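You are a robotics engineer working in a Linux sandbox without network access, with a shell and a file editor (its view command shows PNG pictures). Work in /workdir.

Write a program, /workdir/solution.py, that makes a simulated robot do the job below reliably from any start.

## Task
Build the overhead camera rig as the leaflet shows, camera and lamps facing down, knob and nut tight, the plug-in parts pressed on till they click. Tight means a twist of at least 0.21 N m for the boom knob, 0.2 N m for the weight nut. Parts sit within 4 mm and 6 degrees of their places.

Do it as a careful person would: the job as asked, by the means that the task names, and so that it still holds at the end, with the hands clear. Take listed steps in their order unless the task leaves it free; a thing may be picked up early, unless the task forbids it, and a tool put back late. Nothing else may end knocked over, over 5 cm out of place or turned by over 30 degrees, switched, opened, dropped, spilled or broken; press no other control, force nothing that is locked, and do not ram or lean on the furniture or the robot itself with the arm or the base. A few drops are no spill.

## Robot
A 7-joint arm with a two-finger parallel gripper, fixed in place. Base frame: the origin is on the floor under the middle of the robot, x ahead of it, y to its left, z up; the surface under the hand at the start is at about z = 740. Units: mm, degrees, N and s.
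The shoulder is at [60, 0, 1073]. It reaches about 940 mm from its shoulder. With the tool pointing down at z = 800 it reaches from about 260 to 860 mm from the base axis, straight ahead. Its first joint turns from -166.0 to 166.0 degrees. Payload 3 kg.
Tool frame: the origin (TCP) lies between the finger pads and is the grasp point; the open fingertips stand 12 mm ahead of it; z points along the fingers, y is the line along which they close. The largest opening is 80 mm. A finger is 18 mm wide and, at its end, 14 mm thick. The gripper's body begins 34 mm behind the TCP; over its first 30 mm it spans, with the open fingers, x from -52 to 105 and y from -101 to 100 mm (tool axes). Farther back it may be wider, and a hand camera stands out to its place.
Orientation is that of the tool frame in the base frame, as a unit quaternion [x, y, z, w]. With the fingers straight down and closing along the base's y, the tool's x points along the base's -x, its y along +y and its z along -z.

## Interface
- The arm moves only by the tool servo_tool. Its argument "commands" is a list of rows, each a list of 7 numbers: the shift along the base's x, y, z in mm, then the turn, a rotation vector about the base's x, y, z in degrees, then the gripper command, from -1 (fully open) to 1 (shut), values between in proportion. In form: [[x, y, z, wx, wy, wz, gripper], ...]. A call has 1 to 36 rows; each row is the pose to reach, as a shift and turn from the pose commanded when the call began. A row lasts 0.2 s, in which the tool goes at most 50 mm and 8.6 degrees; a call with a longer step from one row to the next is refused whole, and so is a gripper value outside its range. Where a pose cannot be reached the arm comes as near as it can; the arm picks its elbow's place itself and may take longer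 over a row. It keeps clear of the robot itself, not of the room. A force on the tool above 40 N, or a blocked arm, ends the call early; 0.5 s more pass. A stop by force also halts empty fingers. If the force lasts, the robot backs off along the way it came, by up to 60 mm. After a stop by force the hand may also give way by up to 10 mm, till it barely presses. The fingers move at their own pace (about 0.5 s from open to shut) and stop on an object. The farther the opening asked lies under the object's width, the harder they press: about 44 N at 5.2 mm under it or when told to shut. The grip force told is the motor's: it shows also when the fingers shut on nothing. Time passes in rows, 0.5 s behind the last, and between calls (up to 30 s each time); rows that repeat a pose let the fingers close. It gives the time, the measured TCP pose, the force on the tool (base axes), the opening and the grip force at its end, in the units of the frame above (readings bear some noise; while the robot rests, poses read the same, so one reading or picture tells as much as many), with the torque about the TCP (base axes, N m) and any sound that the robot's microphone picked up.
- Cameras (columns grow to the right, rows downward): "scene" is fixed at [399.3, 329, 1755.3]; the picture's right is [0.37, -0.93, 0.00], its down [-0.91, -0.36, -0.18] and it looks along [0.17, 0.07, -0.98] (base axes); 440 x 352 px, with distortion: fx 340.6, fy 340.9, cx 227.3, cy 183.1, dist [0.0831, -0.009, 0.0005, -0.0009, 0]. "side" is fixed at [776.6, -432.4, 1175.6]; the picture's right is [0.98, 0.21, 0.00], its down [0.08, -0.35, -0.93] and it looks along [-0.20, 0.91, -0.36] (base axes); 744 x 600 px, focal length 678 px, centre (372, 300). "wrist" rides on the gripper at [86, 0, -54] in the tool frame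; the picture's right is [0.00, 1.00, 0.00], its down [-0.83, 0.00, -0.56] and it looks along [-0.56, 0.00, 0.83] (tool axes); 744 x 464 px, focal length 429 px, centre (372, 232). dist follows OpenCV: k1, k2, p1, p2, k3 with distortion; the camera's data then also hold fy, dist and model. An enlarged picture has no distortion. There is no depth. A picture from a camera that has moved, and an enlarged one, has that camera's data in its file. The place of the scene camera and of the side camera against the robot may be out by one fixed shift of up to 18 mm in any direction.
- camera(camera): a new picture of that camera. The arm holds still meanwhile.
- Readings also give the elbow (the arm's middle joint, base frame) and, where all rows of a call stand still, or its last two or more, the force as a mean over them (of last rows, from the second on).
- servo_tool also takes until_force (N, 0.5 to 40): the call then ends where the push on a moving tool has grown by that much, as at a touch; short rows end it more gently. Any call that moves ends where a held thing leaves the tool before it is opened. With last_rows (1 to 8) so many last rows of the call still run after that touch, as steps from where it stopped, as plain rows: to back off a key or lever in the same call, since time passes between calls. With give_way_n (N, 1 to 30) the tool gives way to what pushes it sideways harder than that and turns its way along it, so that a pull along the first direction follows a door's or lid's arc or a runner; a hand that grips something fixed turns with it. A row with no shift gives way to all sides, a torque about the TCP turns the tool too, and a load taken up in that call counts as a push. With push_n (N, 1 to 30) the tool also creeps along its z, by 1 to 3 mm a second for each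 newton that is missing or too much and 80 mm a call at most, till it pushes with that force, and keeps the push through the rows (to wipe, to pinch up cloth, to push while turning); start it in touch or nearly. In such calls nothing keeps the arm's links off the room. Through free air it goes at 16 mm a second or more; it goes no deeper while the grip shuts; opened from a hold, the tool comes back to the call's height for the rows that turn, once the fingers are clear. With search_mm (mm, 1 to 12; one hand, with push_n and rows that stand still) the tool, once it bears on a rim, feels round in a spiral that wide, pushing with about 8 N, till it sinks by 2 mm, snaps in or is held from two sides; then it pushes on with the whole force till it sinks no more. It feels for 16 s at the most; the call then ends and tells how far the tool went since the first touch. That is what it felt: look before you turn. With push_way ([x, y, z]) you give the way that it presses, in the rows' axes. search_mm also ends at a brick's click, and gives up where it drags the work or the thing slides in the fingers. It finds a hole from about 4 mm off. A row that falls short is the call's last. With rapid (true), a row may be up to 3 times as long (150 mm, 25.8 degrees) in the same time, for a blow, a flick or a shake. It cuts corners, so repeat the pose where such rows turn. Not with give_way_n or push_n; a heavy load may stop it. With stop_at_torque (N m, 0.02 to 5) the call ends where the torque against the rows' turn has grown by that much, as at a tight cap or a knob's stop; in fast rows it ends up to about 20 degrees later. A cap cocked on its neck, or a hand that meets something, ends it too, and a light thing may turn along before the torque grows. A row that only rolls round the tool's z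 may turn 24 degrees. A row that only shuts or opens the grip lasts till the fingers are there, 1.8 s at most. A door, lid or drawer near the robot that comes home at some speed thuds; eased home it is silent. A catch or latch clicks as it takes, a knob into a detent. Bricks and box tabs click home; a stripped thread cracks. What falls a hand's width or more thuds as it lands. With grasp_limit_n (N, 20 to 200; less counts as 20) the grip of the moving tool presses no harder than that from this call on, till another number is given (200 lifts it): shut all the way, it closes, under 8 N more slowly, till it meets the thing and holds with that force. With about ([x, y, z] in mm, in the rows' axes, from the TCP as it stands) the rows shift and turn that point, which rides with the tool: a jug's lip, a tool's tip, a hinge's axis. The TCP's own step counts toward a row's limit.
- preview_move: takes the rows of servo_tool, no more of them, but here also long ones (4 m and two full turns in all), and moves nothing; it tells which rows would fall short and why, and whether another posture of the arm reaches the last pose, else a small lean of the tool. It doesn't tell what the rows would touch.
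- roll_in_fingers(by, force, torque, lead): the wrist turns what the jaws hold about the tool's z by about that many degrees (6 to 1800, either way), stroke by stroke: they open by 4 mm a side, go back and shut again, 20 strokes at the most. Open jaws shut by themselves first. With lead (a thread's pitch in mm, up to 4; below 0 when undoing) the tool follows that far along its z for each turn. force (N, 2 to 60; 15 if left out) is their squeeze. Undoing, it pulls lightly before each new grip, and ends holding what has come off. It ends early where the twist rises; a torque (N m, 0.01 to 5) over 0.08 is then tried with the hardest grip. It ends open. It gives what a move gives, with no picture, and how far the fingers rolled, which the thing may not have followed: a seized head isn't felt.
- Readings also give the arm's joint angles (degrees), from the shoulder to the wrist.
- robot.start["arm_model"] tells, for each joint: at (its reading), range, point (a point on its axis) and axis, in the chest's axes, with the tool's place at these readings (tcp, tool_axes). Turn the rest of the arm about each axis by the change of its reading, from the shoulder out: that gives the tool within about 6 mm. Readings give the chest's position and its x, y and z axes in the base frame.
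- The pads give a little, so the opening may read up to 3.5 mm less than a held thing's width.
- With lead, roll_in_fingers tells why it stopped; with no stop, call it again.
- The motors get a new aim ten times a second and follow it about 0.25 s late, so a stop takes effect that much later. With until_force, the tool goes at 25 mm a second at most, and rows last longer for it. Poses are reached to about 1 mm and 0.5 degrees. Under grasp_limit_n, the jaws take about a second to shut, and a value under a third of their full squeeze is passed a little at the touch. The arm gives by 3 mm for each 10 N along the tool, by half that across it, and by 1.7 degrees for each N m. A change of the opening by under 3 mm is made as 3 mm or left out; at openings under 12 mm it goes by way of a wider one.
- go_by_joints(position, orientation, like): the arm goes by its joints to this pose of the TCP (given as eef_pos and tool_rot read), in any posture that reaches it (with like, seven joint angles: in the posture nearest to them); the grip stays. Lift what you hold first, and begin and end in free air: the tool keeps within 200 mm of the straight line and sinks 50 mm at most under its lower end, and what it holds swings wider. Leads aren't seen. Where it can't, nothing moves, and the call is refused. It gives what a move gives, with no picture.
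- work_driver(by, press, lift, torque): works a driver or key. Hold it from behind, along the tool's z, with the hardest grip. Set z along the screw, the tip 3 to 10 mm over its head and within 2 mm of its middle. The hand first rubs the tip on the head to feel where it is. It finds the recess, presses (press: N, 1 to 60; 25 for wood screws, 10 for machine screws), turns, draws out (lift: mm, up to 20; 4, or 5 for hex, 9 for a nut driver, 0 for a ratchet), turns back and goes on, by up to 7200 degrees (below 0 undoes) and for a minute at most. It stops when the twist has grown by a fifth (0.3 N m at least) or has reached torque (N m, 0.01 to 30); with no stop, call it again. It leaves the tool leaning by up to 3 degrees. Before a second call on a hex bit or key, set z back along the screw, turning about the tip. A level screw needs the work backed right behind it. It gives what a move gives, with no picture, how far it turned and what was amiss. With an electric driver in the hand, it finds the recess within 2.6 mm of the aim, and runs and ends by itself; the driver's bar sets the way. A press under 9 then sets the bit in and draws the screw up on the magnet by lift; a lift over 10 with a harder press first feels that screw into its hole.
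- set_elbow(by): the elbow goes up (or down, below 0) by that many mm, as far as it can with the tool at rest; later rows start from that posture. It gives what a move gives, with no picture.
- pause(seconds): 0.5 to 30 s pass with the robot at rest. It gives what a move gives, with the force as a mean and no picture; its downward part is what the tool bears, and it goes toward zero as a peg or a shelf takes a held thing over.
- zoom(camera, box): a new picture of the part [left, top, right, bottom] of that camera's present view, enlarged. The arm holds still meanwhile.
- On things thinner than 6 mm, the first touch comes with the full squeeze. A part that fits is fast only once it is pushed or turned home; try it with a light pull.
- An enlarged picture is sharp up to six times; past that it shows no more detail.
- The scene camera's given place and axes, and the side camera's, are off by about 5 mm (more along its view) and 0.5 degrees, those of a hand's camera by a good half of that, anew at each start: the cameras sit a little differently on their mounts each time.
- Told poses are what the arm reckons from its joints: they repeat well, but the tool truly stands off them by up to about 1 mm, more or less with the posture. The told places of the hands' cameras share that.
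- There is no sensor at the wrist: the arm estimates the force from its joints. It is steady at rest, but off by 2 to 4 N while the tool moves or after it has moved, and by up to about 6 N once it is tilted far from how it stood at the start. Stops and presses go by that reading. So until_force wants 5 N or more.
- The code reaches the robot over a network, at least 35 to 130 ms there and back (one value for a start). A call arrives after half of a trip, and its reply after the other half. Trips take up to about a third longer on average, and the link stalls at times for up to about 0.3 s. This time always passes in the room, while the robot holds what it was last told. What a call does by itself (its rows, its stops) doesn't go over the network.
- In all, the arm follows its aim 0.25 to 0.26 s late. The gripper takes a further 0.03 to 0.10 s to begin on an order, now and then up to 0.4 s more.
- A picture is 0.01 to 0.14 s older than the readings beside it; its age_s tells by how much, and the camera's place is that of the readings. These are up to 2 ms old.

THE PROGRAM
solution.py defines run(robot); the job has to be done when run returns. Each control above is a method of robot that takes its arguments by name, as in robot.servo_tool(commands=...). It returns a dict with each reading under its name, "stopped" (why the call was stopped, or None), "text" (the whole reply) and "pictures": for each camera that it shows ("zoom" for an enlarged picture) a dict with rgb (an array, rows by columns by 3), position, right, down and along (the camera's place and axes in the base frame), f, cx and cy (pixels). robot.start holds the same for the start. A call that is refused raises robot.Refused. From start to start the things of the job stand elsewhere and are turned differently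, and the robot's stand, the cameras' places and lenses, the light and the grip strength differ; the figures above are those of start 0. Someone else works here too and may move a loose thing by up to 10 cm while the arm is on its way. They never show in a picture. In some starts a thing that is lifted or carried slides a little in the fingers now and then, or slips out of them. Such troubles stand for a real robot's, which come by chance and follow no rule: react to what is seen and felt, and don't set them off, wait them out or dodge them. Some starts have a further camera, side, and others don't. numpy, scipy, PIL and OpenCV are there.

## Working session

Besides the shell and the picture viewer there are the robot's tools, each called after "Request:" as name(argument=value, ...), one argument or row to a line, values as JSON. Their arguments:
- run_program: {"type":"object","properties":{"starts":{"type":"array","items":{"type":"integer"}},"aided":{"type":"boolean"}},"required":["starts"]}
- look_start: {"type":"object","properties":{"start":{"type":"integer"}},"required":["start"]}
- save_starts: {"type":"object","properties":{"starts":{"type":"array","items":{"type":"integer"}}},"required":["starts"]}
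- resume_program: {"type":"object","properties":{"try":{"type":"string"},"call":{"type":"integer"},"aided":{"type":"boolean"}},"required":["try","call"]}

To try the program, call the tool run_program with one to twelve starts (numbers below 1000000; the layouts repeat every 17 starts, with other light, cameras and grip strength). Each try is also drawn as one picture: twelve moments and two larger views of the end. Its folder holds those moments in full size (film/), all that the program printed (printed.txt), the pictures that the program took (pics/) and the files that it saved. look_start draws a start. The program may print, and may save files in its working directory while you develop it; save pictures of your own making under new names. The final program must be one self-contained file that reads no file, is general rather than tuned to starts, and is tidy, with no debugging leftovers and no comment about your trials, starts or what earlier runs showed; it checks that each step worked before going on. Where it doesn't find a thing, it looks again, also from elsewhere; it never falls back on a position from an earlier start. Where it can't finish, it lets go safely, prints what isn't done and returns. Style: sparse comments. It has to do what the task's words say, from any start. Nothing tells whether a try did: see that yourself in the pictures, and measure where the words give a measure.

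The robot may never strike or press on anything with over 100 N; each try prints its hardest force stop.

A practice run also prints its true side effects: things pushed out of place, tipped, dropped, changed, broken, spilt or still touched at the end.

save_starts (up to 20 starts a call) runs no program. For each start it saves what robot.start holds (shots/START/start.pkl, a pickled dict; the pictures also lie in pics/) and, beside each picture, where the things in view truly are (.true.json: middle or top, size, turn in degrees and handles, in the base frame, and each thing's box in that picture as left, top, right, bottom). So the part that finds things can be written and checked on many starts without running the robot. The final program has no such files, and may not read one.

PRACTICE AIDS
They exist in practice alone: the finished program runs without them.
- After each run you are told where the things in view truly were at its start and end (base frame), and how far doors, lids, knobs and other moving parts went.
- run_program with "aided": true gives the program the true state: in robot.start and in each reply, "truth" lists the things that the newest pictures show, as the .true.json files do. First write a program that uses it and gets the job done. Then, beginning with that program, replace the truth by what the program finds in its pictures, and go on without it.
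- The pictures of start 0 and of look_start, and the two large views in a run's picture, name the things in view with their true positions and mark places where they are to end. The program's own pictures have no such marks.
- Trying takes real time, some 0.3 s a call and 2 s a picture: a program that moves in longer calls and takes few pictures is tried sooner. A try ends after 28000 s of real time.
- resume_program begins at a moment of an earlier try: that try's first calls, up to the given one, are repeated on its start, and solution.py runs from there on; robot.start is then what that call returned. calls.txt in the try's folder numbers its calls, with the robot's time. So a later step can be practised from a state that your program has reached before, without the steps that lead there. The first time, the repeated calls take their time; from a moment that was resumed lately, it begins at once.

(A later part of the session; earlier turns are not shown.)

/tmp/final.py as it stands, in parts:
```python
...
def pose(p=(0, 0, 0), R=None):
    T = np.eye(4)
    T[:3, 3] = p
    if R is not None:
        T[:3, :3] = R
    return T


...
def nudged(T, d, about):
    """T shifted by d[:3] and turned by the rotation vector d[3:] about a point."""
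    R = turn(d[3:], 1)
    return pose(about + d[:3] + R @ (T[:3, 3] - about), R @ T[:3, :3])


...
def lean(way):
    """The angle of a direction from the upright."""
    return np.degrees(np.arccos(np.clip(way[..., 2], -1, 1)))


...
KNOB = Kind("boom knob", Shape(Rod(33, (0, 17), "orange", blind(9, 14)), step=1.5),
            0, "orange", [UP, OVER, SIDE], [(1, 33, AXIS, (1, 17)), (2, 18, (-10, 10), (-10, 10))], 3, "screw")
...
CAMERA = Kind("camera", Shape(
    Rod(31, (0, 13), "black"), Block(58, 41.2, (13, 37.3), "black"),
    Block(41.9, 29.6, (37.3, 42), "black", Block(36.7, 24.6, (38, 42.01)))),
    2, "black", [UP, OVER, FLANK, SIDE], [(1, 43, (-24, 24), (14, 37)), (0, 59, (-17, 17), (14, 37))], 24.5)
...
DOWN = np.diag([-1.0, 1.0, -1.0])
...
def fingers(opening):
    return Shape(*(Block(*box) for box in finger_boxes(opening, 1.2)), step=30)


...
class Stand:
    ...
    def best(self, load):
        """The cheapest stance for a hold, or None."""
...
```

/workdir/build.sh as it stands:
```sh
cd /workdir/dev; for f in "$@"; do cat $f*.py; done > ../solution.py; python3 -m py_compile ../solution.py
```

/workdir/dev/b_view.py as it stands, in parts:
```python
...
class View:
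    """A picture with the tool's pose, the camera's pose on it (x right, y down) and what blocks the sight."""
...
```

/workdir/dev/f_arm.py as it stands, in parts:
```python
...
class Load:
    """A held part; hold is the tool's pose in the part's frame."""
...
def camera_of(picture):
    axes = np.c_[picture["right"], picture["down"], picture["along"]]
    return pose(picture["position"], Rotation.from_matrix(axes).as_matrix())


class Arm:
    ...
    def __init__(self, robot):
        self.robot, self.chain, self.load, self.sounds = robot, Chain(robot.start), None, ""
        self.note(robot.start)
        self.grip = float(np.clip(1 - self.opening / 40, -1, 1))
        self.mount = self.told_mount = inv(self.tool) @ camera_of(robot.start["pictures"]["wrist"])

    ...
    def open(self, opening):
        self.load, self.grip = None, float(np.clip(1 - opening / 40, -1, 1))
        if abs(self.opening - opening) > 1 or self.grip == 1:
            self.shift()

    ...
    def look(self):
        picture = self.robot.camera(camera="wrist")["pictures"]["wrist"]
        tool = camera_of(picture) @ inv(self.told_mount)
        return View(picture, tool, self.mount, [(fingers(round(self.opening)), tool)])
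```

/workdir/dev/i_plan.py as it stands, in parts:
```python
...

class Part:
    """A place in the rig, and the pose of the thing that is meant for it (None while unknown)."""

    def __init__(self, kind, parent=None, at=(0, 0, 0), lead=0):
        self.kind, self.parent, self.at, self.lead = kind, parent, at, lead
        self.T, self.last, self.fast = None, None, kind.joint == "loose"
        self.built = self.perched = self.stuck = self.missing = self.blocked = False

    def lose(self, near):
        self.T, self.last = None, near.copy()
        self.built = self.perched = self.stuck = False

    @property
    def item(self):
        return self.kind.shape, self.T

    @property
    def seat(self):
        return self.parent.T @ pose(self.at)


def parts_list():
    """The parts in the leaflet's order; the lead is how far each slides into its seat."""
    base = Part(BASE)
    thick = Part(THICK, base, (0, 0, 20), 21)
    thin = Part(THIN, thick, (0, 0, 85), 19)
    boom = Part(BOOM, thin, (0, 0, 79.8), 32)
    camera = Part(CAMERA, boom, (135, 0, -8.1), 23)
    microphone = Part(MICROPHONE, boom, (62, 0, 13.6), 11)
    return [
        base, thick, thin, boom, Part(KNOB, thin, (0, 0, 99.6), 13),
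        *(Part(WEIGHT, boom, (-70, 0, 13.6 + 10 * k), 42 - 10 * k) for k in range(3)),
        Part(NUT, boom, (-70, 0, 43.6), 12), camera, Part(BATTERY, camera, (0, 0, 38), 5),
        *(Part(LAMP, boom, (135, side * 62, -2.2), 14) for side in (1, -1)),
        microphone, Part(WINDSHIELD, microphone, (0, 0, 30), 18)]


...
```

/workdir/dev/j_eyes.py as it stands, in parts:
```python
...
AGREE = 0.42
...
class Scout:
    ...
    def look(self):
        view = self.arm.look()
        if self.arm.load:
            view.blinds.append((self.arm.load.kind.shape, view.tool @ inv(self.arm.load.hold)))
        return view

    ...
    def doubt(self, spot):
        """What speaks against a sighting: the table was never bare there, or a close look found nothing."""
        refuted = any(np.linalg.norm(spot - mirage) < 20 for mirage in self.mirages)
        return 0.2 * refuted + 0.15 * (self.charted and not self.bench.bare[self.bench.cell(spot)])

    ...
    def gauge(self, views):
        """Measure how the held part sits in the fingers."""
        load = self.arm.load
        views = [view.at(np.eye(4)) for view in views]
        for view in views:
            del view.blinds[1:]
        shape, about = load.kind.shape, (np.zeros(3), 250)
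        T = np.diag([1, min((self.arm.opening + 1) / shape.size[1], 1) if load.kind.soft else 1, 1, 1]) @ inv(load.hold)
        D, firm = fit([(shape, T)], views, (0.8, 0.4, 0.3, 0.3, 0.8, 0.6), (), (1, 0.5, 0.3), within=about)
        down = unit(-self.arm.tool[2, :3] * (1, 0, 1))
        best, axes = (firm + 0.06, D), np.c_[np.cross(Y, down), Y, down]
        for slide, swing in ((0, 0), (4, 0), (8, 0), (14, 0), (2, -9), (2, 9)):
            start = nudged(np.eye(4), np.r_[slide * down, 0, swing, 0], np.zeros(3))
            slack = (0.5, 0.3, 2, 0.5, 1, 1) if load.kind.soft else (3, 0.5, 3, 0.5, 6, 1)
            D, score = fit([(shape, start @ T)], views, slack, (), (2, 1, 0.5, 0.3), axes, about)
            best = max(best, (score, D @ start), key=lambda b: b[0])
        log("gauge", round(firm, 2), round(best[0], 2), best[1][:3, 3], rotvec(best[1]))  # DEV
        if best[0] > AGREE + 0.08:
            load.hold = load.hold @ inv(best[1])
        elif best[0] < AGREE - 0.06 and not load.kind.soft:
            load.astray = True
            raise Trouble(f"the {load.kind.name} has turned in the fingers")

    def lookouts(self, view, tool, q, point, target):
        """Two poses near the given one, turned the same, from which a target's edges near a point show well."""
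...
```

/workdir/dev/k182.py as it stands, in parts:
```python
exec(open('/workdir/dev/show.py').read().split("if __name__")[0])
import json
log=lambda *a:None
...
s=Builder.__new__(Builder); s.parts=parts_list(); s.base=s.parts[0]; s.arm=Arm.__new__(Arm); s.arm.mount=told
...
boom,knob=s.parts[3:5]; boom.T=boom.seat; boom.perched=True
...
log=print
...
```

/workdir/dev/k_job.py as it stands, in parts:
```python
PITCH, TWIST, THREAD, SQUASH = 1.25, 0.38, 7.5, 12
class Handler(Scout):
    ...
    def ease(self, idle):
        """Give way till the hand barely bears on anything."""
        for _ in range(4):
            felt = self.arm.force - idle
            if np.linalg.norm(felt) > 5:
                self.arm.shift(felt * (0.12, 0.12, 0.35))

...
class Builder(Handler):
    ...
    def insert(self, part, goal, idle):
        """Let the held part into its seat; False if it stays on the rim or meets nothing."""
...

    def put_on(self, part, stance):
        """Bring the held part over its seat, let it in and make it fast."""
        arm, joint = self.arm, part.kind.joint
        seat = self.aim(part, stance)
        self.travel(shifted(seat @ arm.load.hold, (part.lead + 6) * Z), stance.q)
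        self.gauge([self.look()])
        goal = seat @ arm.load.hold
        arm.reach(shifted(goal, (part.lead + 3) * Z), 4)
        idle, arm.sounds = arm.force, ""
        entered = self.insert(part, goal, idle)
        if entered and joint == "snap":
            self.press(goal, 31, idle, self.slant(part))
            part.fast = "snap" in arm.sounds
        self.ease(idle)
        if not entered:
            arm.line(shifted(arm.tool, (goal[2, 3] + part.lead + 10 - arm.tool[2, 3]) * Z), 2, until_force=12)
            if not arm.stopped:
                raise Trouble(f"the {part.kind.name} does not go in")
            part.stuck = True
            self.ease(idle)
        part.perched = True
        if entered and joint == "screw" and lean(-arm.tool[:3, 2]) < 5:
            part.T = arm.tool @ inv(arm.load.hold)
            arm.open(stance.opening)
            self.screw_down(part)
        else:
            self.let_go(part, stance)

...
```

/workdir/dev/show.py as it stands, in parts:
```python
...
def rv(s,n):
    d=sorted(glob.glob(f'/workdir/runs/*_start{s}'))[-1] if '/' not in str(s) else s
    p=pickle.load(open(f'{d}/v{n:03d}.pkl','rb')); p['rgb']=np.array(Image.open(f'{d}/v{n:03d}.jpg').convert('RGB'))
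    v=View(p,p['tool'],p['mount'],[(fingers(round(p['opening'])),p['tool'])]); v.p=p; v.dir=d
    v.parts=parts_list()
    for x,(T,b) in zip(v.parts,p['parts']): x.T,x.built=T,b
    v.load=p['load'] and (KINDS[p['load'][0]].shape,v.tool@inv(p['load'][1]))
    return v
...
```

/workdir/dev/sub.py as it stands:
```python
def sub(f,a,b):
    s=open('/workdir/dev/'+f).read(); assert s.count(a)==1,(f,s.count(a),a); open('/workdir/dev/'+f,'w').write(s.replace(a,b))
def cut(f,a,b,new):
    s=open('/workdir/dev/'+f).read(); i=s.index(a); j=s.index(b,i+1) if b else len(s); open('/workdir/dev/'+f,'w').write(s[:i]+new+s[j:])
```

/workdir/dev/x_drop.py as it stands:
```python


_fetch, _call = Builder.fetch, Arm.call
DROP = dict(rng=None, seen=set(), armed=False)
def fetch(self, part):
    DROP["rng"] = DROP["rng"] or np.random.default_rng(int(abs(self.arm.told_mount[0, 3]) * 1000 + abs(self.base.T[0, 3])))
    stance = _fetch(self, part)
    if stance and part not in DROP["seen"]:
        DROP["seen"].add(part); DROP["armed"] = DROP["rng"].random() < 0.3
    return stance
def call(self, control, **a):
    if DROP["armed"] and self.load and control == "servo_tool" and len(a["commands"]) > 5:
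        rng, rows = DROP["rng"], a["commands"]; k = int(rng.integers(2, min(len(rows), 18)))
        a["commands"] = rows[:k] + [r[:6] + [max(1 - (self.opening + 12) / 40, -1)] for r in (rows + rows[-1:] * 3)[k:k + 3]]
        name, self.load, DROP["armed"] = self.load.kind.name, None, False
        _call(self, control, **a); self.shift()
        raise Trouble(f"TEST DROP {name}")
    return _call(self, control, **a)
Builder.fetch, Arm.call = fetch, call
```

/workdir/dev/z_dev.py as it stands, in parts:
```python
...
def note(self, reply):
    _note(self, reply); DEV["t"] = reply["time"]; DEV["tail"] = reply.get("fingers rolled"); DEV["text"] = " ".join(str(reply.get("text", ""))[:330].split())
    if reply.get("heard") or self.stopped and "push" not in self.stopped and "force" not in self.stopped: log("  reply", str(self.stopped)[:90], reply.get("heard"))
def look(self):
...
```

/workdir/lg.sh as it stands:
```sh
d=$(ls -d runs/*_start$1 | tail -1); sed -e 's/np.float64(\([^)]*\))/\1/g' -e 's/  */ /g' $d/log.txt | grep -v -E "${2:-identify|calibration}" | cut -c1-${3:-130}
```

View /tmp/m.png

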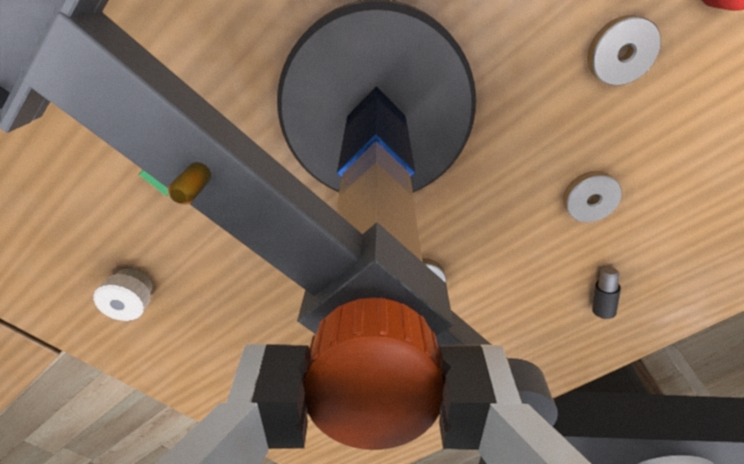

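```bash
cd /workdir && grep -n "class Part" dev/*.py && python3 - <<'E'
import sys; sys.path.insert(0,'/workdir/dev')
from sub import sub
sub('f_arm.py','''        self.mount = self.told_mount = inv(self.tool) @ camera_of(robot.start["pictures"]["wrist"])''',
'''        self.mount = inv(self.tool) @ camera_of(robot.start["pictures"]["wrist"])
        self.told_axes = self.mount[:3, :3]''')
sub('f_arm.py','''        tool = camera_of(picture) @ inv(self.told_mount)''',
'''        tool = pose(self.tool[:3, 3], camera_of(picture)[:3, :3] @ self.told_axes.T)''')
sub('x_drop.py','self.arm.told_mount[0, 3]','self.arm.mount[0, 3]')
E
F=$(grep -l "class Part" dev/[a-k]_*.py); python3 - <<E
import sys; sys.path.insert(0,'/workdir/dev')
from sub import sub
f='$F'.split('/')[-1]
sub(f,'''class Part:
''','''# The boom's long end droops on its pole till the knob clamps it.
DROOP = nudged(np.eye(4), np.r_[0, 0, 0, 2.3 * Y], 11.5 * X)


class Part:
''')
sub(f,'''        self.T, self.last, self.fast = None, None, kind.joint == "loose"''','''        self.T, self.last, self.clamp, self.fast = None, None, None, kind.joint == "loose"''')
sub(f,'''        return self.kind.shape, self.T
''','''        droops = self.built and self.clamp and not self.clamp.fast
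        return self.kind.shape, self.T @ DROOP if droops else self.T
''')
sub(f,'''    camera = Part(CAMERA''','''    boom.clamp = Part(KNOB, thin, (0, 0, 99.6), 13)
    camera = Part(CAMERA''')
sub(f,'''boom, Part(KNOB, thin, (0, 0, 99.6), 13),''','''boom, boom.clamp,''')
sub('j_eyes.py','''        """Measure how the held part sits in the fingers."""''','''        """Measure how the held part sits in the fingers; False if the pictures leave it in doubt."""''')
sub('j_eyes.py','''has turned in the fingers")
''','''has turned in the fingers")
        return best[0] > AGREE + 0.08
''')
sub('k_job.py','''    def put_on(self, part, stance):''','''    def threaded(self, seat):
        """Whether the held knob or nut is upright on its stud, and has not just tipped or slid in the fingers."""
        sure = self.gauge([self.look()])
        T = inv(seat) @ self.arm.tool @ inv(self.arm.load.hold)
        log("threaded", sure, T[:3, 3], round(lean(T[:3, 2]), 1))  # DEV
        return sure and T[2, 3] < THREAD + 2.5 and lean(T[:3, 2]) < 5

    def put_on(self, part, stance):''')
sub('k_job.py','''        self.ease(idle)
        if not entered:
''','''        self.ease(idle)
        if entered and joint == "screw":
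            entered = self.threaded(seat)
        if not entered:
''')
E
python3 - <<'E'
src=open('/workdir/dev/k182.py').read().split("print('mount'")[0]
exec(src); log=print
np.set_printoptions(precision=1,suppress=True)
pos,p=pickle.load(open('/workdir/runs/038_start182/probe.pkl','rb'))
tool=camera_of(p)@inv(told); v=View(p,tool,M,[(fingers(31),tool)])
s.arm.opening=31.3; s.arm.tool=tool; s.arm.load=Load(KNOB,inv(pose((-1.6,0.3,19.7),DOWN)),31.3); s.look=lambda:v
print('cocked:',s.threaded(pose((546.7,401.3,945.4))))
v=rv('/workdir/runs/035_start182',57); s.arm.tool=v.tool; s.arm.load=Load(KNOB,v.p['load'][1],31.3)
print('good:',s.threaded(v.parts[4].seat))
E
```

```text
dev/i_plan.py:270:class Part:
gauge 0.37 0.85 [ 1.4 -0.  -0. ] [ -0.2 -13.4  -0.1]
threaded True [-0.7  0.2  9.9] 12.6
cocked: False
gauge 0.8 0.86 [ 0.2 -0.  -0.1] [ 0.  -0.5  0. ]
threaded True [-0.4  0.8  7.1] 0.6
good: True
```

```bash
cd /workdir && python3 - <<'E'
import sys; sys.path.insert(0,'/workdir/dev')
from sub import sub
sub('z_dev.py','''self.stopped and "push" not in self.stopped and "force" not in self.stopped: log("  reply", str(self.stopped)[:90], reply.get("heard"))''','''self.stopped and "as much as was asked" not in self.stopped: log("  reply", str(self.stopped)[:120], reply.get("heard"), self.force, [f.name for f in traceback.extract_stack()[-8:-2]])''')
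E
sh build.sh a_ b_ c_ d_k e_ f_ g_ h_ i_ j_ k_ z_ && timeout 500 python3 dev/dry.py 0 0 2>&1 | tail -5
```

```text
0 23s slip0 aside2 shove0 trouble10 noway0 FAIL the boom knob does not go in
```

```bash
cd /workdir && grep -n "gauge" dev/dry.py
```

```text
53:    gauge=refresh=confirm_rig=ease=find_rig=examine
```

```bash
cd /workdir && sed -i 's/    gauge=refresh=confirm_rig=ease=find_rig=examine/    refresh=confirm_rig=ease=find_rig=examine\n    def gauge(self,views): return True/' dev/dry.py && timeout 500 python3 dev/dry.py 0 1 2>&1 | tail -5; sh build.sh a_ b_ c_ d_k e_ f_ g_ h_ i_ j_ k_ z_; tail -3 solution.py
```

```text
0 35s slip0 aside2 shove0 trouble0 noway0 ok
1 67s slip0 aside3 shove0 trouble0 noway0 ok
    except Exception: log(traceback.format_exc()); print("CRASH", traceback.format_exc()[-300:])
    pickle.dump({k: v for k, v in vars(DEV["job"].bench).items() if k != "boards"}, open("bench.pkl", "wb"))
    log("END cpu", round(time.process_time()))
```

Request:
run_program(
  starts=[182,175,145,155,141,150,125,128,188,191,194,201],
  aided=false,
)

```text
start 182: the program ran to its end; ended at 1538 s after 789 calls; force stops 0; side effects: none; picture: runs/039_start182/film.png
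truly, at the start (base frame, mm): rig base middle [545.0, 402.0, 761.0], turned -42.0 degrees; boom arm middle [717.0, 449.0, 768.0], turned -48.0 degrees; counterweight middle [397.0, 354.0, 745.0], turned 98.0 degrees; counterweight middle [485.0, 235.0, 745.0], turned 22.0 degrees; counterweight middle [589.0, 249.0, 745.0], turned 17.0 degrees; small camera middle [726.0, 123.0, 761.0], turned 164.0 degrees; puck lamp middle [377.0, 611.0, 755.0], turned -160.0 degrees; puck lamp middle [433.0, 792.0, 755.0], turned -70.0 degrees; thick pole middle [522.0, 666.0, 753.0], turned 46.0 degrees; thin pole middle [369.0, 693.0, 796.0], turned -35.0 degrees; boom knob middle [614.0, 603.0, 749.0], turned 98.0 degrees; weight nut middle [650.0, 279.0, 748.0], turned -79.0 degrees; camera battery middle [498.0, 548.0, 749.0], turned 134.0 degrees; plug-in microphone middle [396.0, 194.0, 750.0], turned 13.0 degrees; foam windshield middle [629.0, 202.0, 755.0], turned 176.0 degrees
truly, at the end (base frame, mm): rig base middle [545.0, 402.0, 761.0], turned -42.0 degrees; boom arm middle [573.0, 433.0, 953.0], turned 48.0 degrees; counterweight middle [498.0, 350.0, 944.0], turned -31.0 degrees; counterweight middle [498.0, 350.0, 964.0], turned 100.0 degrees; counterweight middle [499.0, 350.0, 954.0], turned -55.0 degrees; small camera middle [635.0, 502.0, 938.0], turned 48.0 degrees; puck lamp middle [589.0, 544.0, 938.0], turned -44.0 degrees; puck lamp middle [681.0, 462.0, 938.0], turned -2.0 degrees; thick pole middle [545.0, 402.0, 813.0], turned -42.0 degrees; thin pole middle [545.0, 402.0, 902.0], turned -132.0 degrees; boom knob middle [545.0, 402.0, 954.0], turned -138.0 degrees; weight nut middle [499.0, 350.0, 978.0], turned 154.0 degrees; camera battery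 middle [635.0, 502.0, 965.0], turned -132.0 degrees; plug-in microphone middle [587.0, 448.0, 963.0], turned -50.0 degrees; foam windshield middle [587.0, 448.0, 984.0], turned 14.0 degrees
The rig is built.

start 175: the program ran to its end; ended at 1353 s after 715 calls; force stops 0; side effects: none; picture: runs/039_start175/film.png
truly, at the start (base frame, mm): rig base middle [765.0, -23.0, 761.0], turned -68.0 degrees; boom arm middle [755.0, -262.0, 768.0], turned -90.0 degrees; counterweight middle [618.0, 19.0, 745.0], turned -132.0 degrees; counterweight middle [364.0, 44.0, 745.0], turned 17.0 degrees; counterweight middle [553.0, 98.0, 745.0], turned 92.0 degrees; small camera middle [584.0, -72.0, 761.0], turned 129.0 degrees; puck lamp middle [713.0, 179.0, 755.0], turned -27.0 degrees; puck lamp middle [835.0, 138.0, 755.0], turned -173.0 degrees; thick pole middle [531.0, 219.0, 753.0], turned -164.0 degrees; thin pole middle [705.0, 116.0, 796.0], turned -69.0 degrees; boom knob middle [541.0, -235.0, 749.0], turned 119.0 degrees; weight nut middle [640.0, 108.0, 748.0], turned 91.0 degrees; camera battery middle [516.0, -374.0, 749.0], turned -178.0 degrees; plug-in microphone middle [460.0, -83.0, 750.0], turned 51.0 degrees; foam windshield middle [662.0, -491.0, 755.0], turned -147.0 degrees
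truly, at the end (base frame, mm): rig base middle [764.0, -23.0, 761.0], turned -68.0 degrees; boom arm middle [780.0, -62.0, 953.0], turned -69.0 degrees; counterweight middle [738.0, 42.0, 944.0], turned -155.0 degrees; counterweight middle [739.0, 42.0, 964.0], turned 24.0 degrees; counterweight middle [739.0, 42.0, 954.0], turned -21.0 degrees; small camera middle [813.0, -149.0, 938.0], turned 111.0 degrees; puck lamp middle [755.0, -172.0, 938.0], turned -7.0 degrees; puck lamp middle [870.0, -127.0, 938.0], turned -136.0 degrees; thick pole middle [764.0, -23.0, 813.0], turned -159.0 degrees; thin pole middle [764.0, -23.0, 902.0], turned -68.0 degrees; boom knob middle [765.0, -23.0, 954.0], turned -8.0 degrees; weight nut middle [739.0, 42.0, 978.0], turned 118.0 degrees; camera battery middle [813.0, -149.0, 965.0], turned -69.0 degrees; plug-in microphone middle [787.0, -81.0, 963.0], turned 141.0 degrees; foam windshield middle [787.0, -81.0, 984.0], turned 19.0 degrees
The rig is built.

start 145: the program ran to its end; ended at 1455 s after 784 calls; force stops 0; side effects: none; picture: runs/039_start145/film.png
truly, at the start (base frame, mm): rig base middle [861.0, -19.0, 761.0], turned 91.0 degrees; boom arm middle [848.0, -235.0, 768.0], turned -86.0 degrees; counterweight middle [649.0, 11.0, 745.0], turned -132.0 degrees; counterweight middle [672.0, -107.0, 745.0], turned -178.0 degrees; counterweight middle [541.0, 93.0, 745.0], turned -21.0 degrees; small camera middle [626.0, -204.0, 761.0], turned -98.0 degrees; puck lamp middle [656.0, 143.0, 755.0], turned 130.0 degrees; puck lamp middle [521.0, -187.0, 755.0], turned 13.0 degrees; thick pole middle [747.0, 132.0, 753.0], turned -93.0 degrees; thin pole middle [810.0, 82.0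, 796.0], turned -100.0 degrees; boom knob middle [626.0, -443.0, 749.0], turned -34.0 degrees; weight nut middle [871.0, 146.0, 748.0], turned -90.0 degrees; camera battery middle [558.0, -320.0, 749.0], turned -78.0 degrees; plug-in microphone middle [738.0, -508.0, 750.0], turned 91.0 degrees; foam windshield middle [683.0, -305.0, 755.0], turned 43.0 degrees
truly, at the end (base frame, mm): rig base middle [452.0, -514.0, 761.0], turned -165.0 degrees; boom arm middle [412.0, -524.0, 953.0], turned -165.0 degrees; counterweight middle [520.0, -496.0, 954.0], turned -88.0 degrees; counterweight middle [520.0, -495.0, 944.0], turned 136.0 degrees; counterweight middle [520.0, -496.0, 964.0], turned 23.0 degrees; small camera middle [321.0, -547.0, 938.0], turned 15.0 degrees; puck lamp middle [306.0, -488.0, 938.0], turned -171.0 degrees; puck lamp middle [337.0, -607.0, 938.0], turned 148.0 degrees; thick pole middle [452.0, -514.0, 813.0], turned -165.0 degrees; thin pole middle [452.0, -514.0, 902.0], turned -165.0 degrees; boom knob middle [452.0, -514.0, 954.0], turned 123.0 degrees; weight nut middle [520.0, -496.0, 978.0], turned 62.0 degrees; camera battery middle [321.0, -547.0, 965.0], turned -165.0 degrees; plug-in microphone middle [392.0, -529.0, 963.0], turned -90.0 degrees; foam windshield middle [392.0, -529.0, 984.0], turned -49.0 degrees
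The rig is built.

start 155: the program ran to its end; ended at 1468 s after 754 calls; force stops 0; side effects: none; picture: runs/039_start155/film.png
truly, at the start (base frame, mm): rig base middle [638.0, -125.0, 761.0], turned -90.0 degrees; boom arm middle [758.0, -252.0, 768.0], turned -90.0 degrees; counterweight middle [622.0, -336.0, 745.0], turned 76.0 degrees; counterweight middle [702.0, -3.0, 745.0], turned 15.0 degrees; counterweight middle [783.0, 28.0, 745.0], turned -11.0 degrees; small camera middle [410.0, -385.0, 761.0], turned -18.0 degrees; puck lamp middle [605.0, -11.0, 755.0], turned 35.0 degrees; puck lamp middle [537.0, 163.0, 755.0], turned 64.0 degrees; thick pole middle [532.0, -73.0, 753.0], turned 83.0 degrees; thin pole middle [868.0, 106.0, 796.0], turned -92.0 degrees; boom knob middle [677.0, 110.0, 749.0], turned -116.0 degrees; weight nut middle [545.0, 57.0, 748.0], turned 34.0 degrees; camera battery middle [804.0, -81.0, 749.0], turned 124.0 degrees; plug-in microphone middle [561.0, -270.0, 750.0], turned 14.0 degrees; foam windshield middle [514.0, -409.0, 755.0], turned 153.0 degrees
truly, at the end (base frame, mm): rig base middle [638.0, -125.0, 761.0], turned -90.0 degrees; boom arm middle [596.0, -125.0, 953.0], turned -179.0 degrees; counterweight middle [708.0, -124.0, 964.0], turned -179.0 degrees; counterweight middle [709.0, -124.0, 944.0], turned -143.0 degrees; counterweight middle [708.0, -124.0, 954.0], turned -51.0 degrees; small camera middle [504.0, -126.0, 938.0], turned 1.0 degrees; puck lamp middle [504.0, -188.0, 938.0], turned -115.0 degrees; puck lamp middle [502.0, -65.0, 938.0], turned 64.0 degrees; thick pole middle [638.0, -125.0, 813.0], turned -89.0 degrees; thin pole middle [638.0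, -125.0, 902.0], turned 91.0 degrees; boom knob middle [638.0, -125.0, 954.0], turned -97.0 degrees; weight nut middle [708.0, -124.0, 978.0], turned 161.0 degrees; camera battery middle [504.0, -126.0, 965.0], turned 1.0 degrees; plug-in microphone middle [576.0, -125.0, 963.0], turned -19.0 degrees; foam windshield middle [576.0, -125.0, 984.0], turned 14.0 degrees
The rig is built.

start 141: the program ran to its end; ended at 1481 s after 762 calls; force stops 0; side effects: none; picture: runs/039_start141/film.png
truly, at the start (base frame, mm): rig base middle [765.0, -23.0, 761.0], turned -68.0 degrees; boom arm middle [755.0, -262.0, 768.0], turned -90.0 degrees; counterweight middle [618.0, 19.0, 745.0], turned -132.0 degrees; counterweight middle [364.0, 44.0, 745.0], turned 17.0 degrees; counterweight middle [553.0, 98.0, 745.0], turned 92.0 degrees; small camera middle [584.0, -72.0, 761.0], turned 129.0 degrees; puck lamp middle [713.0, 179.0, 755.0], turned -27.0 degrees; puck lamp middle [835.0, 138.0, 755.0], turned -173.0 degrees; thick pole middle [531.0, 219.0, 753.0], turned -164.0 degrees; thin pole middle [705.0, 116.0, 796.0], turned -69.0 degrees; boom knob middle [541.0, -235.0, 749.0], turned 119.0 degrees; weight nut middle [640.0, 108.0, 748.0], turned 91.0 degrees; camera battery middle [516.0, -374.0, 749.0], turned -178.0 degrees; plug-in microphone middle [460.0, -83.0, 750.0], turned 51.0 degrees; foam windshield middle [662.0, -491.0, 755.0], turned -147.0 degrees
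truly, at the end (base frame, mm): rig base middle [765.0, -23.0, 761.0], turned -68.0 degrees; boom arm middle [780.0, -62.0, 953.0], turned -69.0 degrees; counterweight middle [740.0, 42.0, 944.0], turned -50.0 degrees; counterweight middle [739.0, 43.0, 964.0], turned 37.0 degrees; counterweight middle [739.0, 42.0, 954.0], turned -23.0 degrees; small camera middle [814.0, -149.0, 938.0], turned 111.0 degrees; puck lamp middle [756.0, -171.0, 938.0], turned -157.0 degrees; puck lamp middle [871.0, -126.0, 938.0], turned -136.0 degrees; thick pole middle [765.0, -23.0, 813.0], turned -158.0 degrees; thin pole middle [765.0, -23.0, 902.0], turned -68.0 degrees; boom knob middle [765.0, -23.0, 954.0], turned 85.0 degrees; weight nut middle [739.0, 42.0, 978.0], turned -126.0 degrees; camera battery middle [814.0, -149.0, 965.0], turned -69.0 degrees; plug-in microphone middle [787.0, -81.0, 963.0], turned 142.0 degrees; foam windshield middle [787.0, -81.0, 984.0], turned -108.0 degrees
The rig is built.

start 150: the program ran to its end; ended at 166 s after 67 calls; force stops 0; side effects: none; picture: runs/039_start150/film.png
truly, at the start (base frame, mm): rig base middle [576.0, -210.0, 761.0], turned -13.0 degrees; boom arm middle [758.0, -302.0, 768.0], turned -90.0 degrees; counterweight middle [788.0, -110.0, 745.0], turned 155.0 degrees; counterweight middle [440.0, 68.0, 745.0], turned 30.0 degrees; counterweight middle [425.0, -68.0, 745.0], turned 165.0 degrees; small camera middle [538.0, -71.0, 761.0], turned 13.0 degrees; puck lamp middle [696.0, -111.0, 755.0], turned 5.0 degrees; puck lamp middle [583.0, 36.0, 755.0], turned 71.0 degrees; thick pole middle [853.0, 103.0, 753.0], turned 140.0 degrees; thin pole middle [652.0, 59.0,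 796.0], turned -128.0 degrees; boom knob middle [638.0, -498.0, 749.0], turned -38.0 degrees; weight nut middle [826.0, -31.0, 748.0], turned -7.0 degrees; camera battery middle [478.0, -413.0, 749.0], turned 47.0 degrees; plug-in microphone middle [559.0, -418.0, 750.0], turned 163.0 degrees; foam windshield middle [809.0, -467.0, 755.0], turned 105.0 degrees
truly, at the end (base frame, mm): rig base middle [576.0, -210.0, 761.0], turned -13.0 degrees; boom arm middle [758.0, -302.0, 768.0], turned -90.0 degrees; counterweight middle [788.0, -110.0, 745.0], turned 155.0 degrees; counterweight middle [440.0, 68.0, 745.0], turned 30.0 degrees; counterweight middle [425.0, -68.0, 745.0], turned 165.0 degrees; small camera middle [538.0, -71.0, 761.0], turned 13.0 degrees; puck lamp middle [696.0, -111.0, 755.0], turned 5.0 degrees; puck lamp middle [583.0, 36.0, 755.0], turned 71.0 degrees; thick pole middle [918.0, 100.0, 754.0], turned 130.0 degrees; thin pole middle [652.0, 59.0, 796.0], turned -128.0 degrees; boom knob middle [638.0, -498.0, 749.0], turned -38.0 degrees; weight nut middle [826.0, -31.0, 748.0], turned -7.0 degrees; camera battery middle [478.0, -413.0, 749.0], turned 47.0 degrees; plug-in microphone middle [559.0, -418.0, 750.0], turned 163.0 degrees; foam windshield middle [809.0, -467.0, 755.0], turned 105.0 degrees
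Stopped: the hand can't get at the thick pole.
Not done: thick pole, thin pole, boom, boom knob, counterweight, counterweight, counterweight, weight nut, camera, battery, lamp, lamp, microphone, windshield

start 125: the program ran to its end; ended at 1349 s after 718 calls; force stops 0; side effects: none; picture: runs/039_start125/film.png
truly, at the start (base frame, mm): rig base middle [638.0, -175.0, 761.0], turned -90.0 degrees; boom arm middle [776.0, -327.0, 768.0], turned -89.0 degrees; counterweight middle [762.0, 12.0, 745.0], turned -77.0 degrees; counterweight middle [464.0, 142.0, 745.0], turned -161.0 degrees; counterweight middle [687.0, 67.0, 745.0], turned -158.0 degrees; small camera middle [656.0, -13.0, 761.0], turned -43.0 degrees; puck lamp middle [470.0, -17.0, 755.0], turned -12.0 degrees; puck lamp middle [582.0, 42.0, 755.0], turned 4.0 degrees; thick pole middle [400.0, -126.0, 753.0], turned -4.0 degrees; thin pole middle [745.0, 102.0, 796.0], turned -78.0 degrees; boom knob middle [634.0, -463.0, 749.0], turned 46.0 degrees; weight nut middle [539.0, -120.0, 748.0], turned 143.0 degrees; camera battery middle [454.0, -258.0, 749.0], turned -169.0 degrees; plug-in microphone middle [537.0, -392.0, 750.0], turned 128.0 degrees; foam windshield middle [649.0, -553.0, 755.0], turned 5.0 degrees
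truly, at the end (base frame, mm): rig base middle [638.0, -175.0, 761.0], turned -90.0 degrees; boom arm middle [680.0, -175.0, 953.0], turned 0.0 degrees; counterweight middle [568.0, -174.0, 944.0], turned -91.0 degrees; counterweight middle [568.0, -175.0, 964.0], turned -41.0 degrees; counterweight middle [568.0, -175.0, 954.0], turned -97.0 degrees; small camera middle [772.0, -176.0, 938.0], turned 0.0 degrees; puck lamp middle [772.0, -237.0, 938.0], turned -177.0 degrees; puck lamp middle [772.0, -114.0, 938.0], turned 153.0 degrees; thick pole middle [638.0, -175.0, 813.0], turned -90.0 degrees; thin pole middle [638.0, -175.0, 902.0], turned 90.0 degrees; boom knob middle [638.0, -175.0, 954.0], turned 15.0 degrees; weight nut middle [568.0, -175.0, 978.0], turned -137.0 degrees; camera battery middle [772.0, -176.0, 965.0], turned -179.0 degrees; plug-in microphone middle [700.0, -175.0, 963.0], turned -91.0 degrees; foam windshield middle [700.0, -175.0, 984.0], turned 36.0 degrees
The rig is built.

start 128: the program ran to its end; ended at 1553 s after 778 calls; force stops 0; side effects: none; picture: runs/039_start128/film.png
truly, at the start (base frame, mm): rig base middle [861.0, -19.0, 761.0], turned 91.0 degrees; boom arm middle [848.0, -234.0, 768.0], turned -86.0 degrees; counterweight middle [649.0, 11.0, 745.0], turned -132.0 degrees; counterweight middle [672.0, -106.0, 745.0], turned -178.0 degrees; counterweight middle [541.0, 93.0, 745.0], turned -21.0 degrees; small camera middle [626.0, -204.0, 761.0], turned -98.0 degrees; puck lamp middle [655.0, 144.0, 755.0], turned 130.0 degrees; puck lamp middle [521.0, -187.0, 755.0], turned 13.0 degrees; thick pole middle [747.0, 133.0, 753.0], turned -93.0 degrees; thin pole middle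 [810.0, 82.0, 796.0], turned -100.0 degrees; boom knob middle [626.0, -442.0, 749.0], turned -34.0 degrees; weight nut middle [871.0, 147.0, 748.0], turned -90.0 degrees; camera battery middle [558.0, -320.0, 749.0], turned -78.0 degrees; plug-in microphone middle [738.0, -508.0, 750.0], turned 92.0 degrees; foam windshield middle [683.0, -305.0, 755.0], turned 43.0 degrees
truly, at the end (base frame, mm): rig base middle [458.0, -516.0, 761.0], turned -165.0 degrees; boom arm middle [418.0, -526.0, 953.0], turned -166.0 degrees; counterweight middle [527.0, -498.0, 954.0], turned 47.0 degrees; counterweight middle [526.0, -499.0, 944.0], turned 106.0 degrees; counterweight middle [526.0, -499.0, 964.0], turned -172.0 degrees; small camera middle [328.0, -549.0, 938.0], turned 14.0 degrees; puck lamp middle [312.0, -489.0, 938.0], turned -81.0 degrees; puck lamp middle [343.0, -609.0, 938.0], turned 148.0 degrees; thick pole middle [458.0, -516.0, 813.0], turned -165.0 degrees; thin pole middle [458.0, -516.0, 902.0], turned -165.0 degrees; boom knob middle [458.0, -516.0, 954.0], turned 166.0 degrees; weight nut middle [526.0, -498.0, 978.0], turned 65.0 degrees; camera battery middle [328.0, -549.0, 965.0], turned 13.0 degrees; plug-in microphone middle [398.0, -531.0, 963.0], turned -91.0 degrees; foam windshield middle [398.0, -531.0, 984.0], turned 100.0 degrees
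The rig is built.

start 188: the program ran to its end; ended at 1500 s after 797 calls; force stops 0; side effects: none; picture: runs/039_start188/film.png
truly, at the start (base frame, mm): rig base middle [646.0, 520.0, 761.0], turned 152.0 degrees; boom arm middle [822.0, 324.0, 768.0], turned -44.0 degrees; counterweight middle [432.0, 587.0, 745.0], turned -31.0 degrees; counterweight middle [448.0, 473.0, 745.0], turned -50.0 degrees; counterweight middle [374.0, 450.0, 745.0], turned -141.0 degrees; small camera middle [502.0, 247.0, 761.0], turned -83.0 degrees; puck lamp middle [382.0, 543.0, 755.0], turned -32.0 degrees; puck lamp middle [582.0, 647.0, 755.0], turned 13.0 degrees; thick pole middle [348.0, 351.0, 753.0], turned -34.0 degrees; thin pole middle [499.0, 565.0, 796.0], turned -51.0 degrees; boom knob middle [762.0, 174.0, 749.0], turned 107.0 degrees; weight nut middle [687.0, 184.0, 748.0], turned -127.0 degrees; camera battery middle [535.0, 333.0, 749.0], turned 133.0 degrees; plug-in microphone middle [659.0, 63.0, 750.0], turned -88.0 degrees; foam windshield middle [797.0, 131.0, 755.0], turned -125.0 degrees
truly, at the end (base frame, mm): rig base middle [722.0, -52.0, 761.0], turned 105.0 degrees; boom arm middle [712.0, -11.0, 953.0], turned 104.0 degrees; counterweight middle [740.0, -119.0, 964.0], turned 42.0 degrees; counterweight middle [740.0, -120.0, 944.0], turned -39.0 degrees; counterweight middle [739.0, -120.0, 954.0], turned -66.0 degrees; small camera middle [689.0, 78.0, 938.0], turned -76.0 degrees; puck lamp middle [629.0, 63.0, 938.0], turned -62.0 degrees; puck lamp middle [748.0, 94.0, 938.0], turned -48.0 degrees; thick pole middle [722.0, -52.0, 813.0], turned -75.0 degrees; thin pole middle [722.0, -52.0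, 902.0], turned -165.0 degrees; boom knob middle [722.0, -52.0, 954.0], turned -39.0 degrees; weight nut middle [740.0, -120.0, 978.0], turned 44.0 degrees; camera battery middle [689.0, 78.0, 965.0], turned -76.0 degrees; plug-in microphone middle [707.0, 8.0, 963.0], turned -19.0 degrees; foam windshield middle [707.0, 8.0, 984.0], turned -36.0 degrees
The rig is built.

start 191: the program ran to its end; ended at 1767 s after 781 calls; force stops 0; side effects: none; picture: runs/039_start191/film.png
truly, at the start (base frame, mm): rig base middle [626.0, -127.0, 761.0], turned -91.0 degrees; boom arm middle [766.0, -260.0, 768.0], turned -91.0 degrees; counterweight middle [462.0, -72.0, 745.0], turned 123.0 degrees; counterweight middle [454.0, 23.0, 745.0], turned -17.0 degrees; counterweight middle [610.0, 7.0, 745.0], turned -135.0 degrees; small camera middle [670.0, -476.0, 761.0], turned 96.0 degrees; puck lamp middle [536.0, 62.0, 755.0], turned -100.0 degrees; puck lamp middle [699.0, 125.0, 755.0], turned -5.0 degrees; thick pole middle [414.0, 126.0, 753.0], turned -44.0 degrees; thin pole middle [619.0, 130.0, 796.0], turned -63.0 degrees; boom knob middle [493.0, -142.0, 749.0], turned 93.0 degrees; weight nut middle [777.0, -49.0, 748.0], turned -4.0 degrees; camera battery middle [589.0, -246.0, 749.0], turned 80.0 degrees; plug-in microphone middle [559.0, -392.0, 750.0], turned 135.0 degrees; foam windshield middle [834.0, -425.0, 755.0], turned -26.0 degrees
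truly, at the end (base frame, mm): rig base middle [630.0, -155.0, 761.0], turned -121.0 degrees; boom arm middle [594.0, -133.0, 953.0], turned 149.0 degrees; counterweight middle [690.0, -190.0, 954.0], turned 13.0 degrees; counterweight middle [690.0, -190.0, 964.0], turned 173.0 degrees; counterweight middle [690.0, -190.0, 944.0], turned 133.0 degrees; small camera middle [515.0, -85.0, 938.0], turned -32.0 degrees; puck lamp middle [482.0, -138.0, 938.0], turned -161.0 degrees; puck lamp middle [546.0, -32.0, 938.0], turned 98.0 degrees; thick pole middle [630.0, -155.0, 813.0], turned -121.0 degrees; thin pole middle [630.0, -155.0, 902.0], turned 59.0 degrees; boom knob middle [630.0, -155.0, 954.0], turned 34.0 degrees; weight nut middle [690.0, -191.0, 978.0], turned 130.0 degrees; camera battery middle [515.0, -85.0, 965.0], turned -32.0 degrees; plug-in microphone middle [577.0, -123.0, 963.0], turned -121.0 degrees; foam windshield middle [577.0, -123.0, 984.0], turned -117.0 degrees
The rig is built.

start 194: the program ran to its end; ended at 1543 s after 786 calls; force stops 0; side effects: none; picture: runs/039_start194/film.png
truly, at the start (base frame, mm): rig base middle [588.0, 286.0, 761.0], turned 51.0 degrees; boom arm middle [810.0, 354.0, 768.0], turned -47.0 degrees; counterweight middle [418.0, 192.0, 745.0], turned 39.0 degrees; counterweight middle [483.0, 384.0, 745.0], turned 114.0 degrees; counterweight middle [671.0, 472.0, 745.0], turned 4.0 degrees; small camera middle [845.0, 37.0, 761.0], turned -11.0 degrees; puck lamp middle [417.0, 558.0, 755.0], turned -48.0 degrees; puck lamp middle [394.0, 490.0, 755.0], turned -163.0 degrees; thick pole middle [583.0, 539.0, 753.0], turned -164.0 degrees; thin pole middle [474.0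, 587.0, 796.0], turned -76.0 degrees; boom knob middle [926.0, 167.0, 749.0], turned 86.0 degrees; weight nut middle [324.0, 358.0, 748.0], turned -71.0 degrees; camera battery middle [800.0, 162.0, 749.0], turned -172.0 degrees; plug-in microphone middle [607.0, 111.0, 750.0], turned -90.0 degrees; foam windshield middle [647.0, 194.0, 755.0], turned -68.0 degrees
truly, at the end (base frame, mm): rig base middle [588.0, 286.0, 761.0], turned 51.0 degrees; boom arm middle [561.0, 253.0, 953.0], turned -129.0 degrees; counterweight middle [632.0, 340.0, 954.0], turned 63.0 degrees; counterweight middle [632.0, 339.0, 944.0], turned -177.0 degrees; counterweight middle [632.0, 340.0, 964.0], turned -144.0 degrees; small camera middle [502.0, 181.0, 938.0], turned -129.0 degrees; puck lamp middle [453.0, 221.0, 938.0], turned -87.0 degrees; puck lamp middle [550.0, 142.0, 938.0], turned -173.0 degrees; thick pole middle [587.0, 286.0, 813.0], turned -39.0 degrees; thin pole middle [587.0, 285.0, 902.0], turned -39.0 degrees; boom knob middle [587.0, 285.0, 954.0], turned -141.0 degrees; weight nut middle [632.0, 340.0, 978.0], turned 22.0 degrees; camera battery middle [502.0, 181.0, 965.0], turned -129.0 degrees; plug-in microphone middle [548.0, 238.0, 963.0], turned 21.0 degrees; foam windshield middle [548.0, 238.0, 984.0], turned -34.0 degrees
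The rig is built.

start 201: the program ran to its end; ended at 1614 s after 823 calls; force stops 0; side effects: none; picture: runs/039_start201/film.png
truly, at the start (base frame, mm): rig base middle [576.0, -210.0, 761.0], turned -13.0 degrees; boom arm middle [758.0, -302.0, 768.0], turned -90.0 degrees; counterweight middle [788.0, -110.0, 745.0], turned 155.0 degrees; counterweight middle [440.0, 68.0, 745.0], turned 30.0 degrees; counterweight middle [425.0, -68.0, 745.0], turned 165.0 degrees; small camera middle [538.0, -71.0, 761.0], turned 13.0 degrees; puck lamp middle [696.0, -111.0, 755.0], turned 5.0 degrees; puck lamp middle [583.0, 36.0, 755.0], turned 71.0 degrees; thick pole middle [853.0, 103.0, 753.0], turned 140.0 degrees; thin pole middle [652.0, 59.0, 796.0], turned -128.0 degrees; boom knob middle [638.0, -498.0, 749.0], turned -38.0 degrees; weight nut middle [826.0, -31.0, 748.0], turned -7.0 degrees; camera battery middle [478.0, -413.0, 749.0], turned 47.0 degrees; plug-in microphone middle [559.0, -418.0, 750.0], turned 163.0 degrees; foam windshield middle [809.0, -467.0, 755.0], turned 105.0 degrees
truly, at the end (base frame, mm): rig base middle [577.0, -210.0, 761.0], turned -14.0 degrees; boom arm middle [537.0, -200.0, 953.0], turned 166.0 degrees; counterweight middle [645.0, -227.0, 954.0], turned 169.0 degrees; counterweight middle [645.0, -227.0, 964.0], turned -12.0 degrees; counterweight middle [645.0, -226.0, 944.0], turned 45.0 degrees; small camera middle [447.0, -177.0, 938.0], turned 166.0 degrees; puck lamp middle [432.0, -238.0, 938.0], turned 141.0 degrees; puck lamp middle [461.0, -118.0, 938.0], turned 148.0 degrees; thick pole middle [577.0, -210.0, 813.0], turned -14.0 degrees; thin pole middle [577.0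, -210.0, 902.0], turned 166.0 degrees; boom knob middle [577.0, -210.0, 954.0], turned 180.0 degrees; weight nut middle [645.0, -227.0, 978.0], turned -120.0 degrees; camera battery middle [447.0, -177.0, 965.0], turned -14.0 degrees; plug-in microphone middle [517.0, -195.0, 963.0], turned -104.0 degrees; foam windshield middle [517.0, -195.0, 984.0], turned 141.0 degrees
The rig is built.
```

```bash
cd /workdir && sh lg.sh 150 | head -80; ls runs | tail -15
```

```text
54|9 table 740.9 [-1.6 0.4 1.8] stopped in row 16: the force on the tool changed by as much as was asked; the commanded pose now l
55|9 site 7.4 [ 575.5 -209.9 740.7] [ 1. -0.2 0. ] 0.0 []
55|9 fetch thick pole [(4.9, 45), (2.9, 45)] [-3.8 0. 67.8]
95|10 examine thick pole 0.85 0.9 [1.7 0.1]
102|11 examine thick pole 0.48 0.47 [0.1 0. ]
109|11 grip thick pole 27 0.0 25.6 [-1. 3.4 2.6]
111|11 TROUBLE the fingers missed the thick pole [841. 111. 758.] 41.5 0.1
114|11 fetch thick pole [(5.0, 45), (2.9, 45)] [-3.8 0. 67.8]
116|12 examine thick pole 0.09 0.0 [ 87.1 174.1]
116|12 TROUBLE the thick pole is not where it was [808. 139. 800.] 41.5 0.0
129|14 track 0.0 [0. 0.]
139|17 study thick pole 0.7 [-1. -0. 0.] -0.3 [918. 98.3 754.2]
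139|17 TROUBLE the hand can't get at the thick pole [851. 24. 947.] 41.5 0.2
139|17 TROUBLE the hand can't get at the thick pole [851. 24. 947.] 41.5 0.2
166|18 END cpu 54
036_start182
037_start182
038_start182
039_start125
039_start128
039_start141
039_start145
039_start150
039_start155
039_start175
039_start182
039_start188
039_start191
039_start194
039_start201
```

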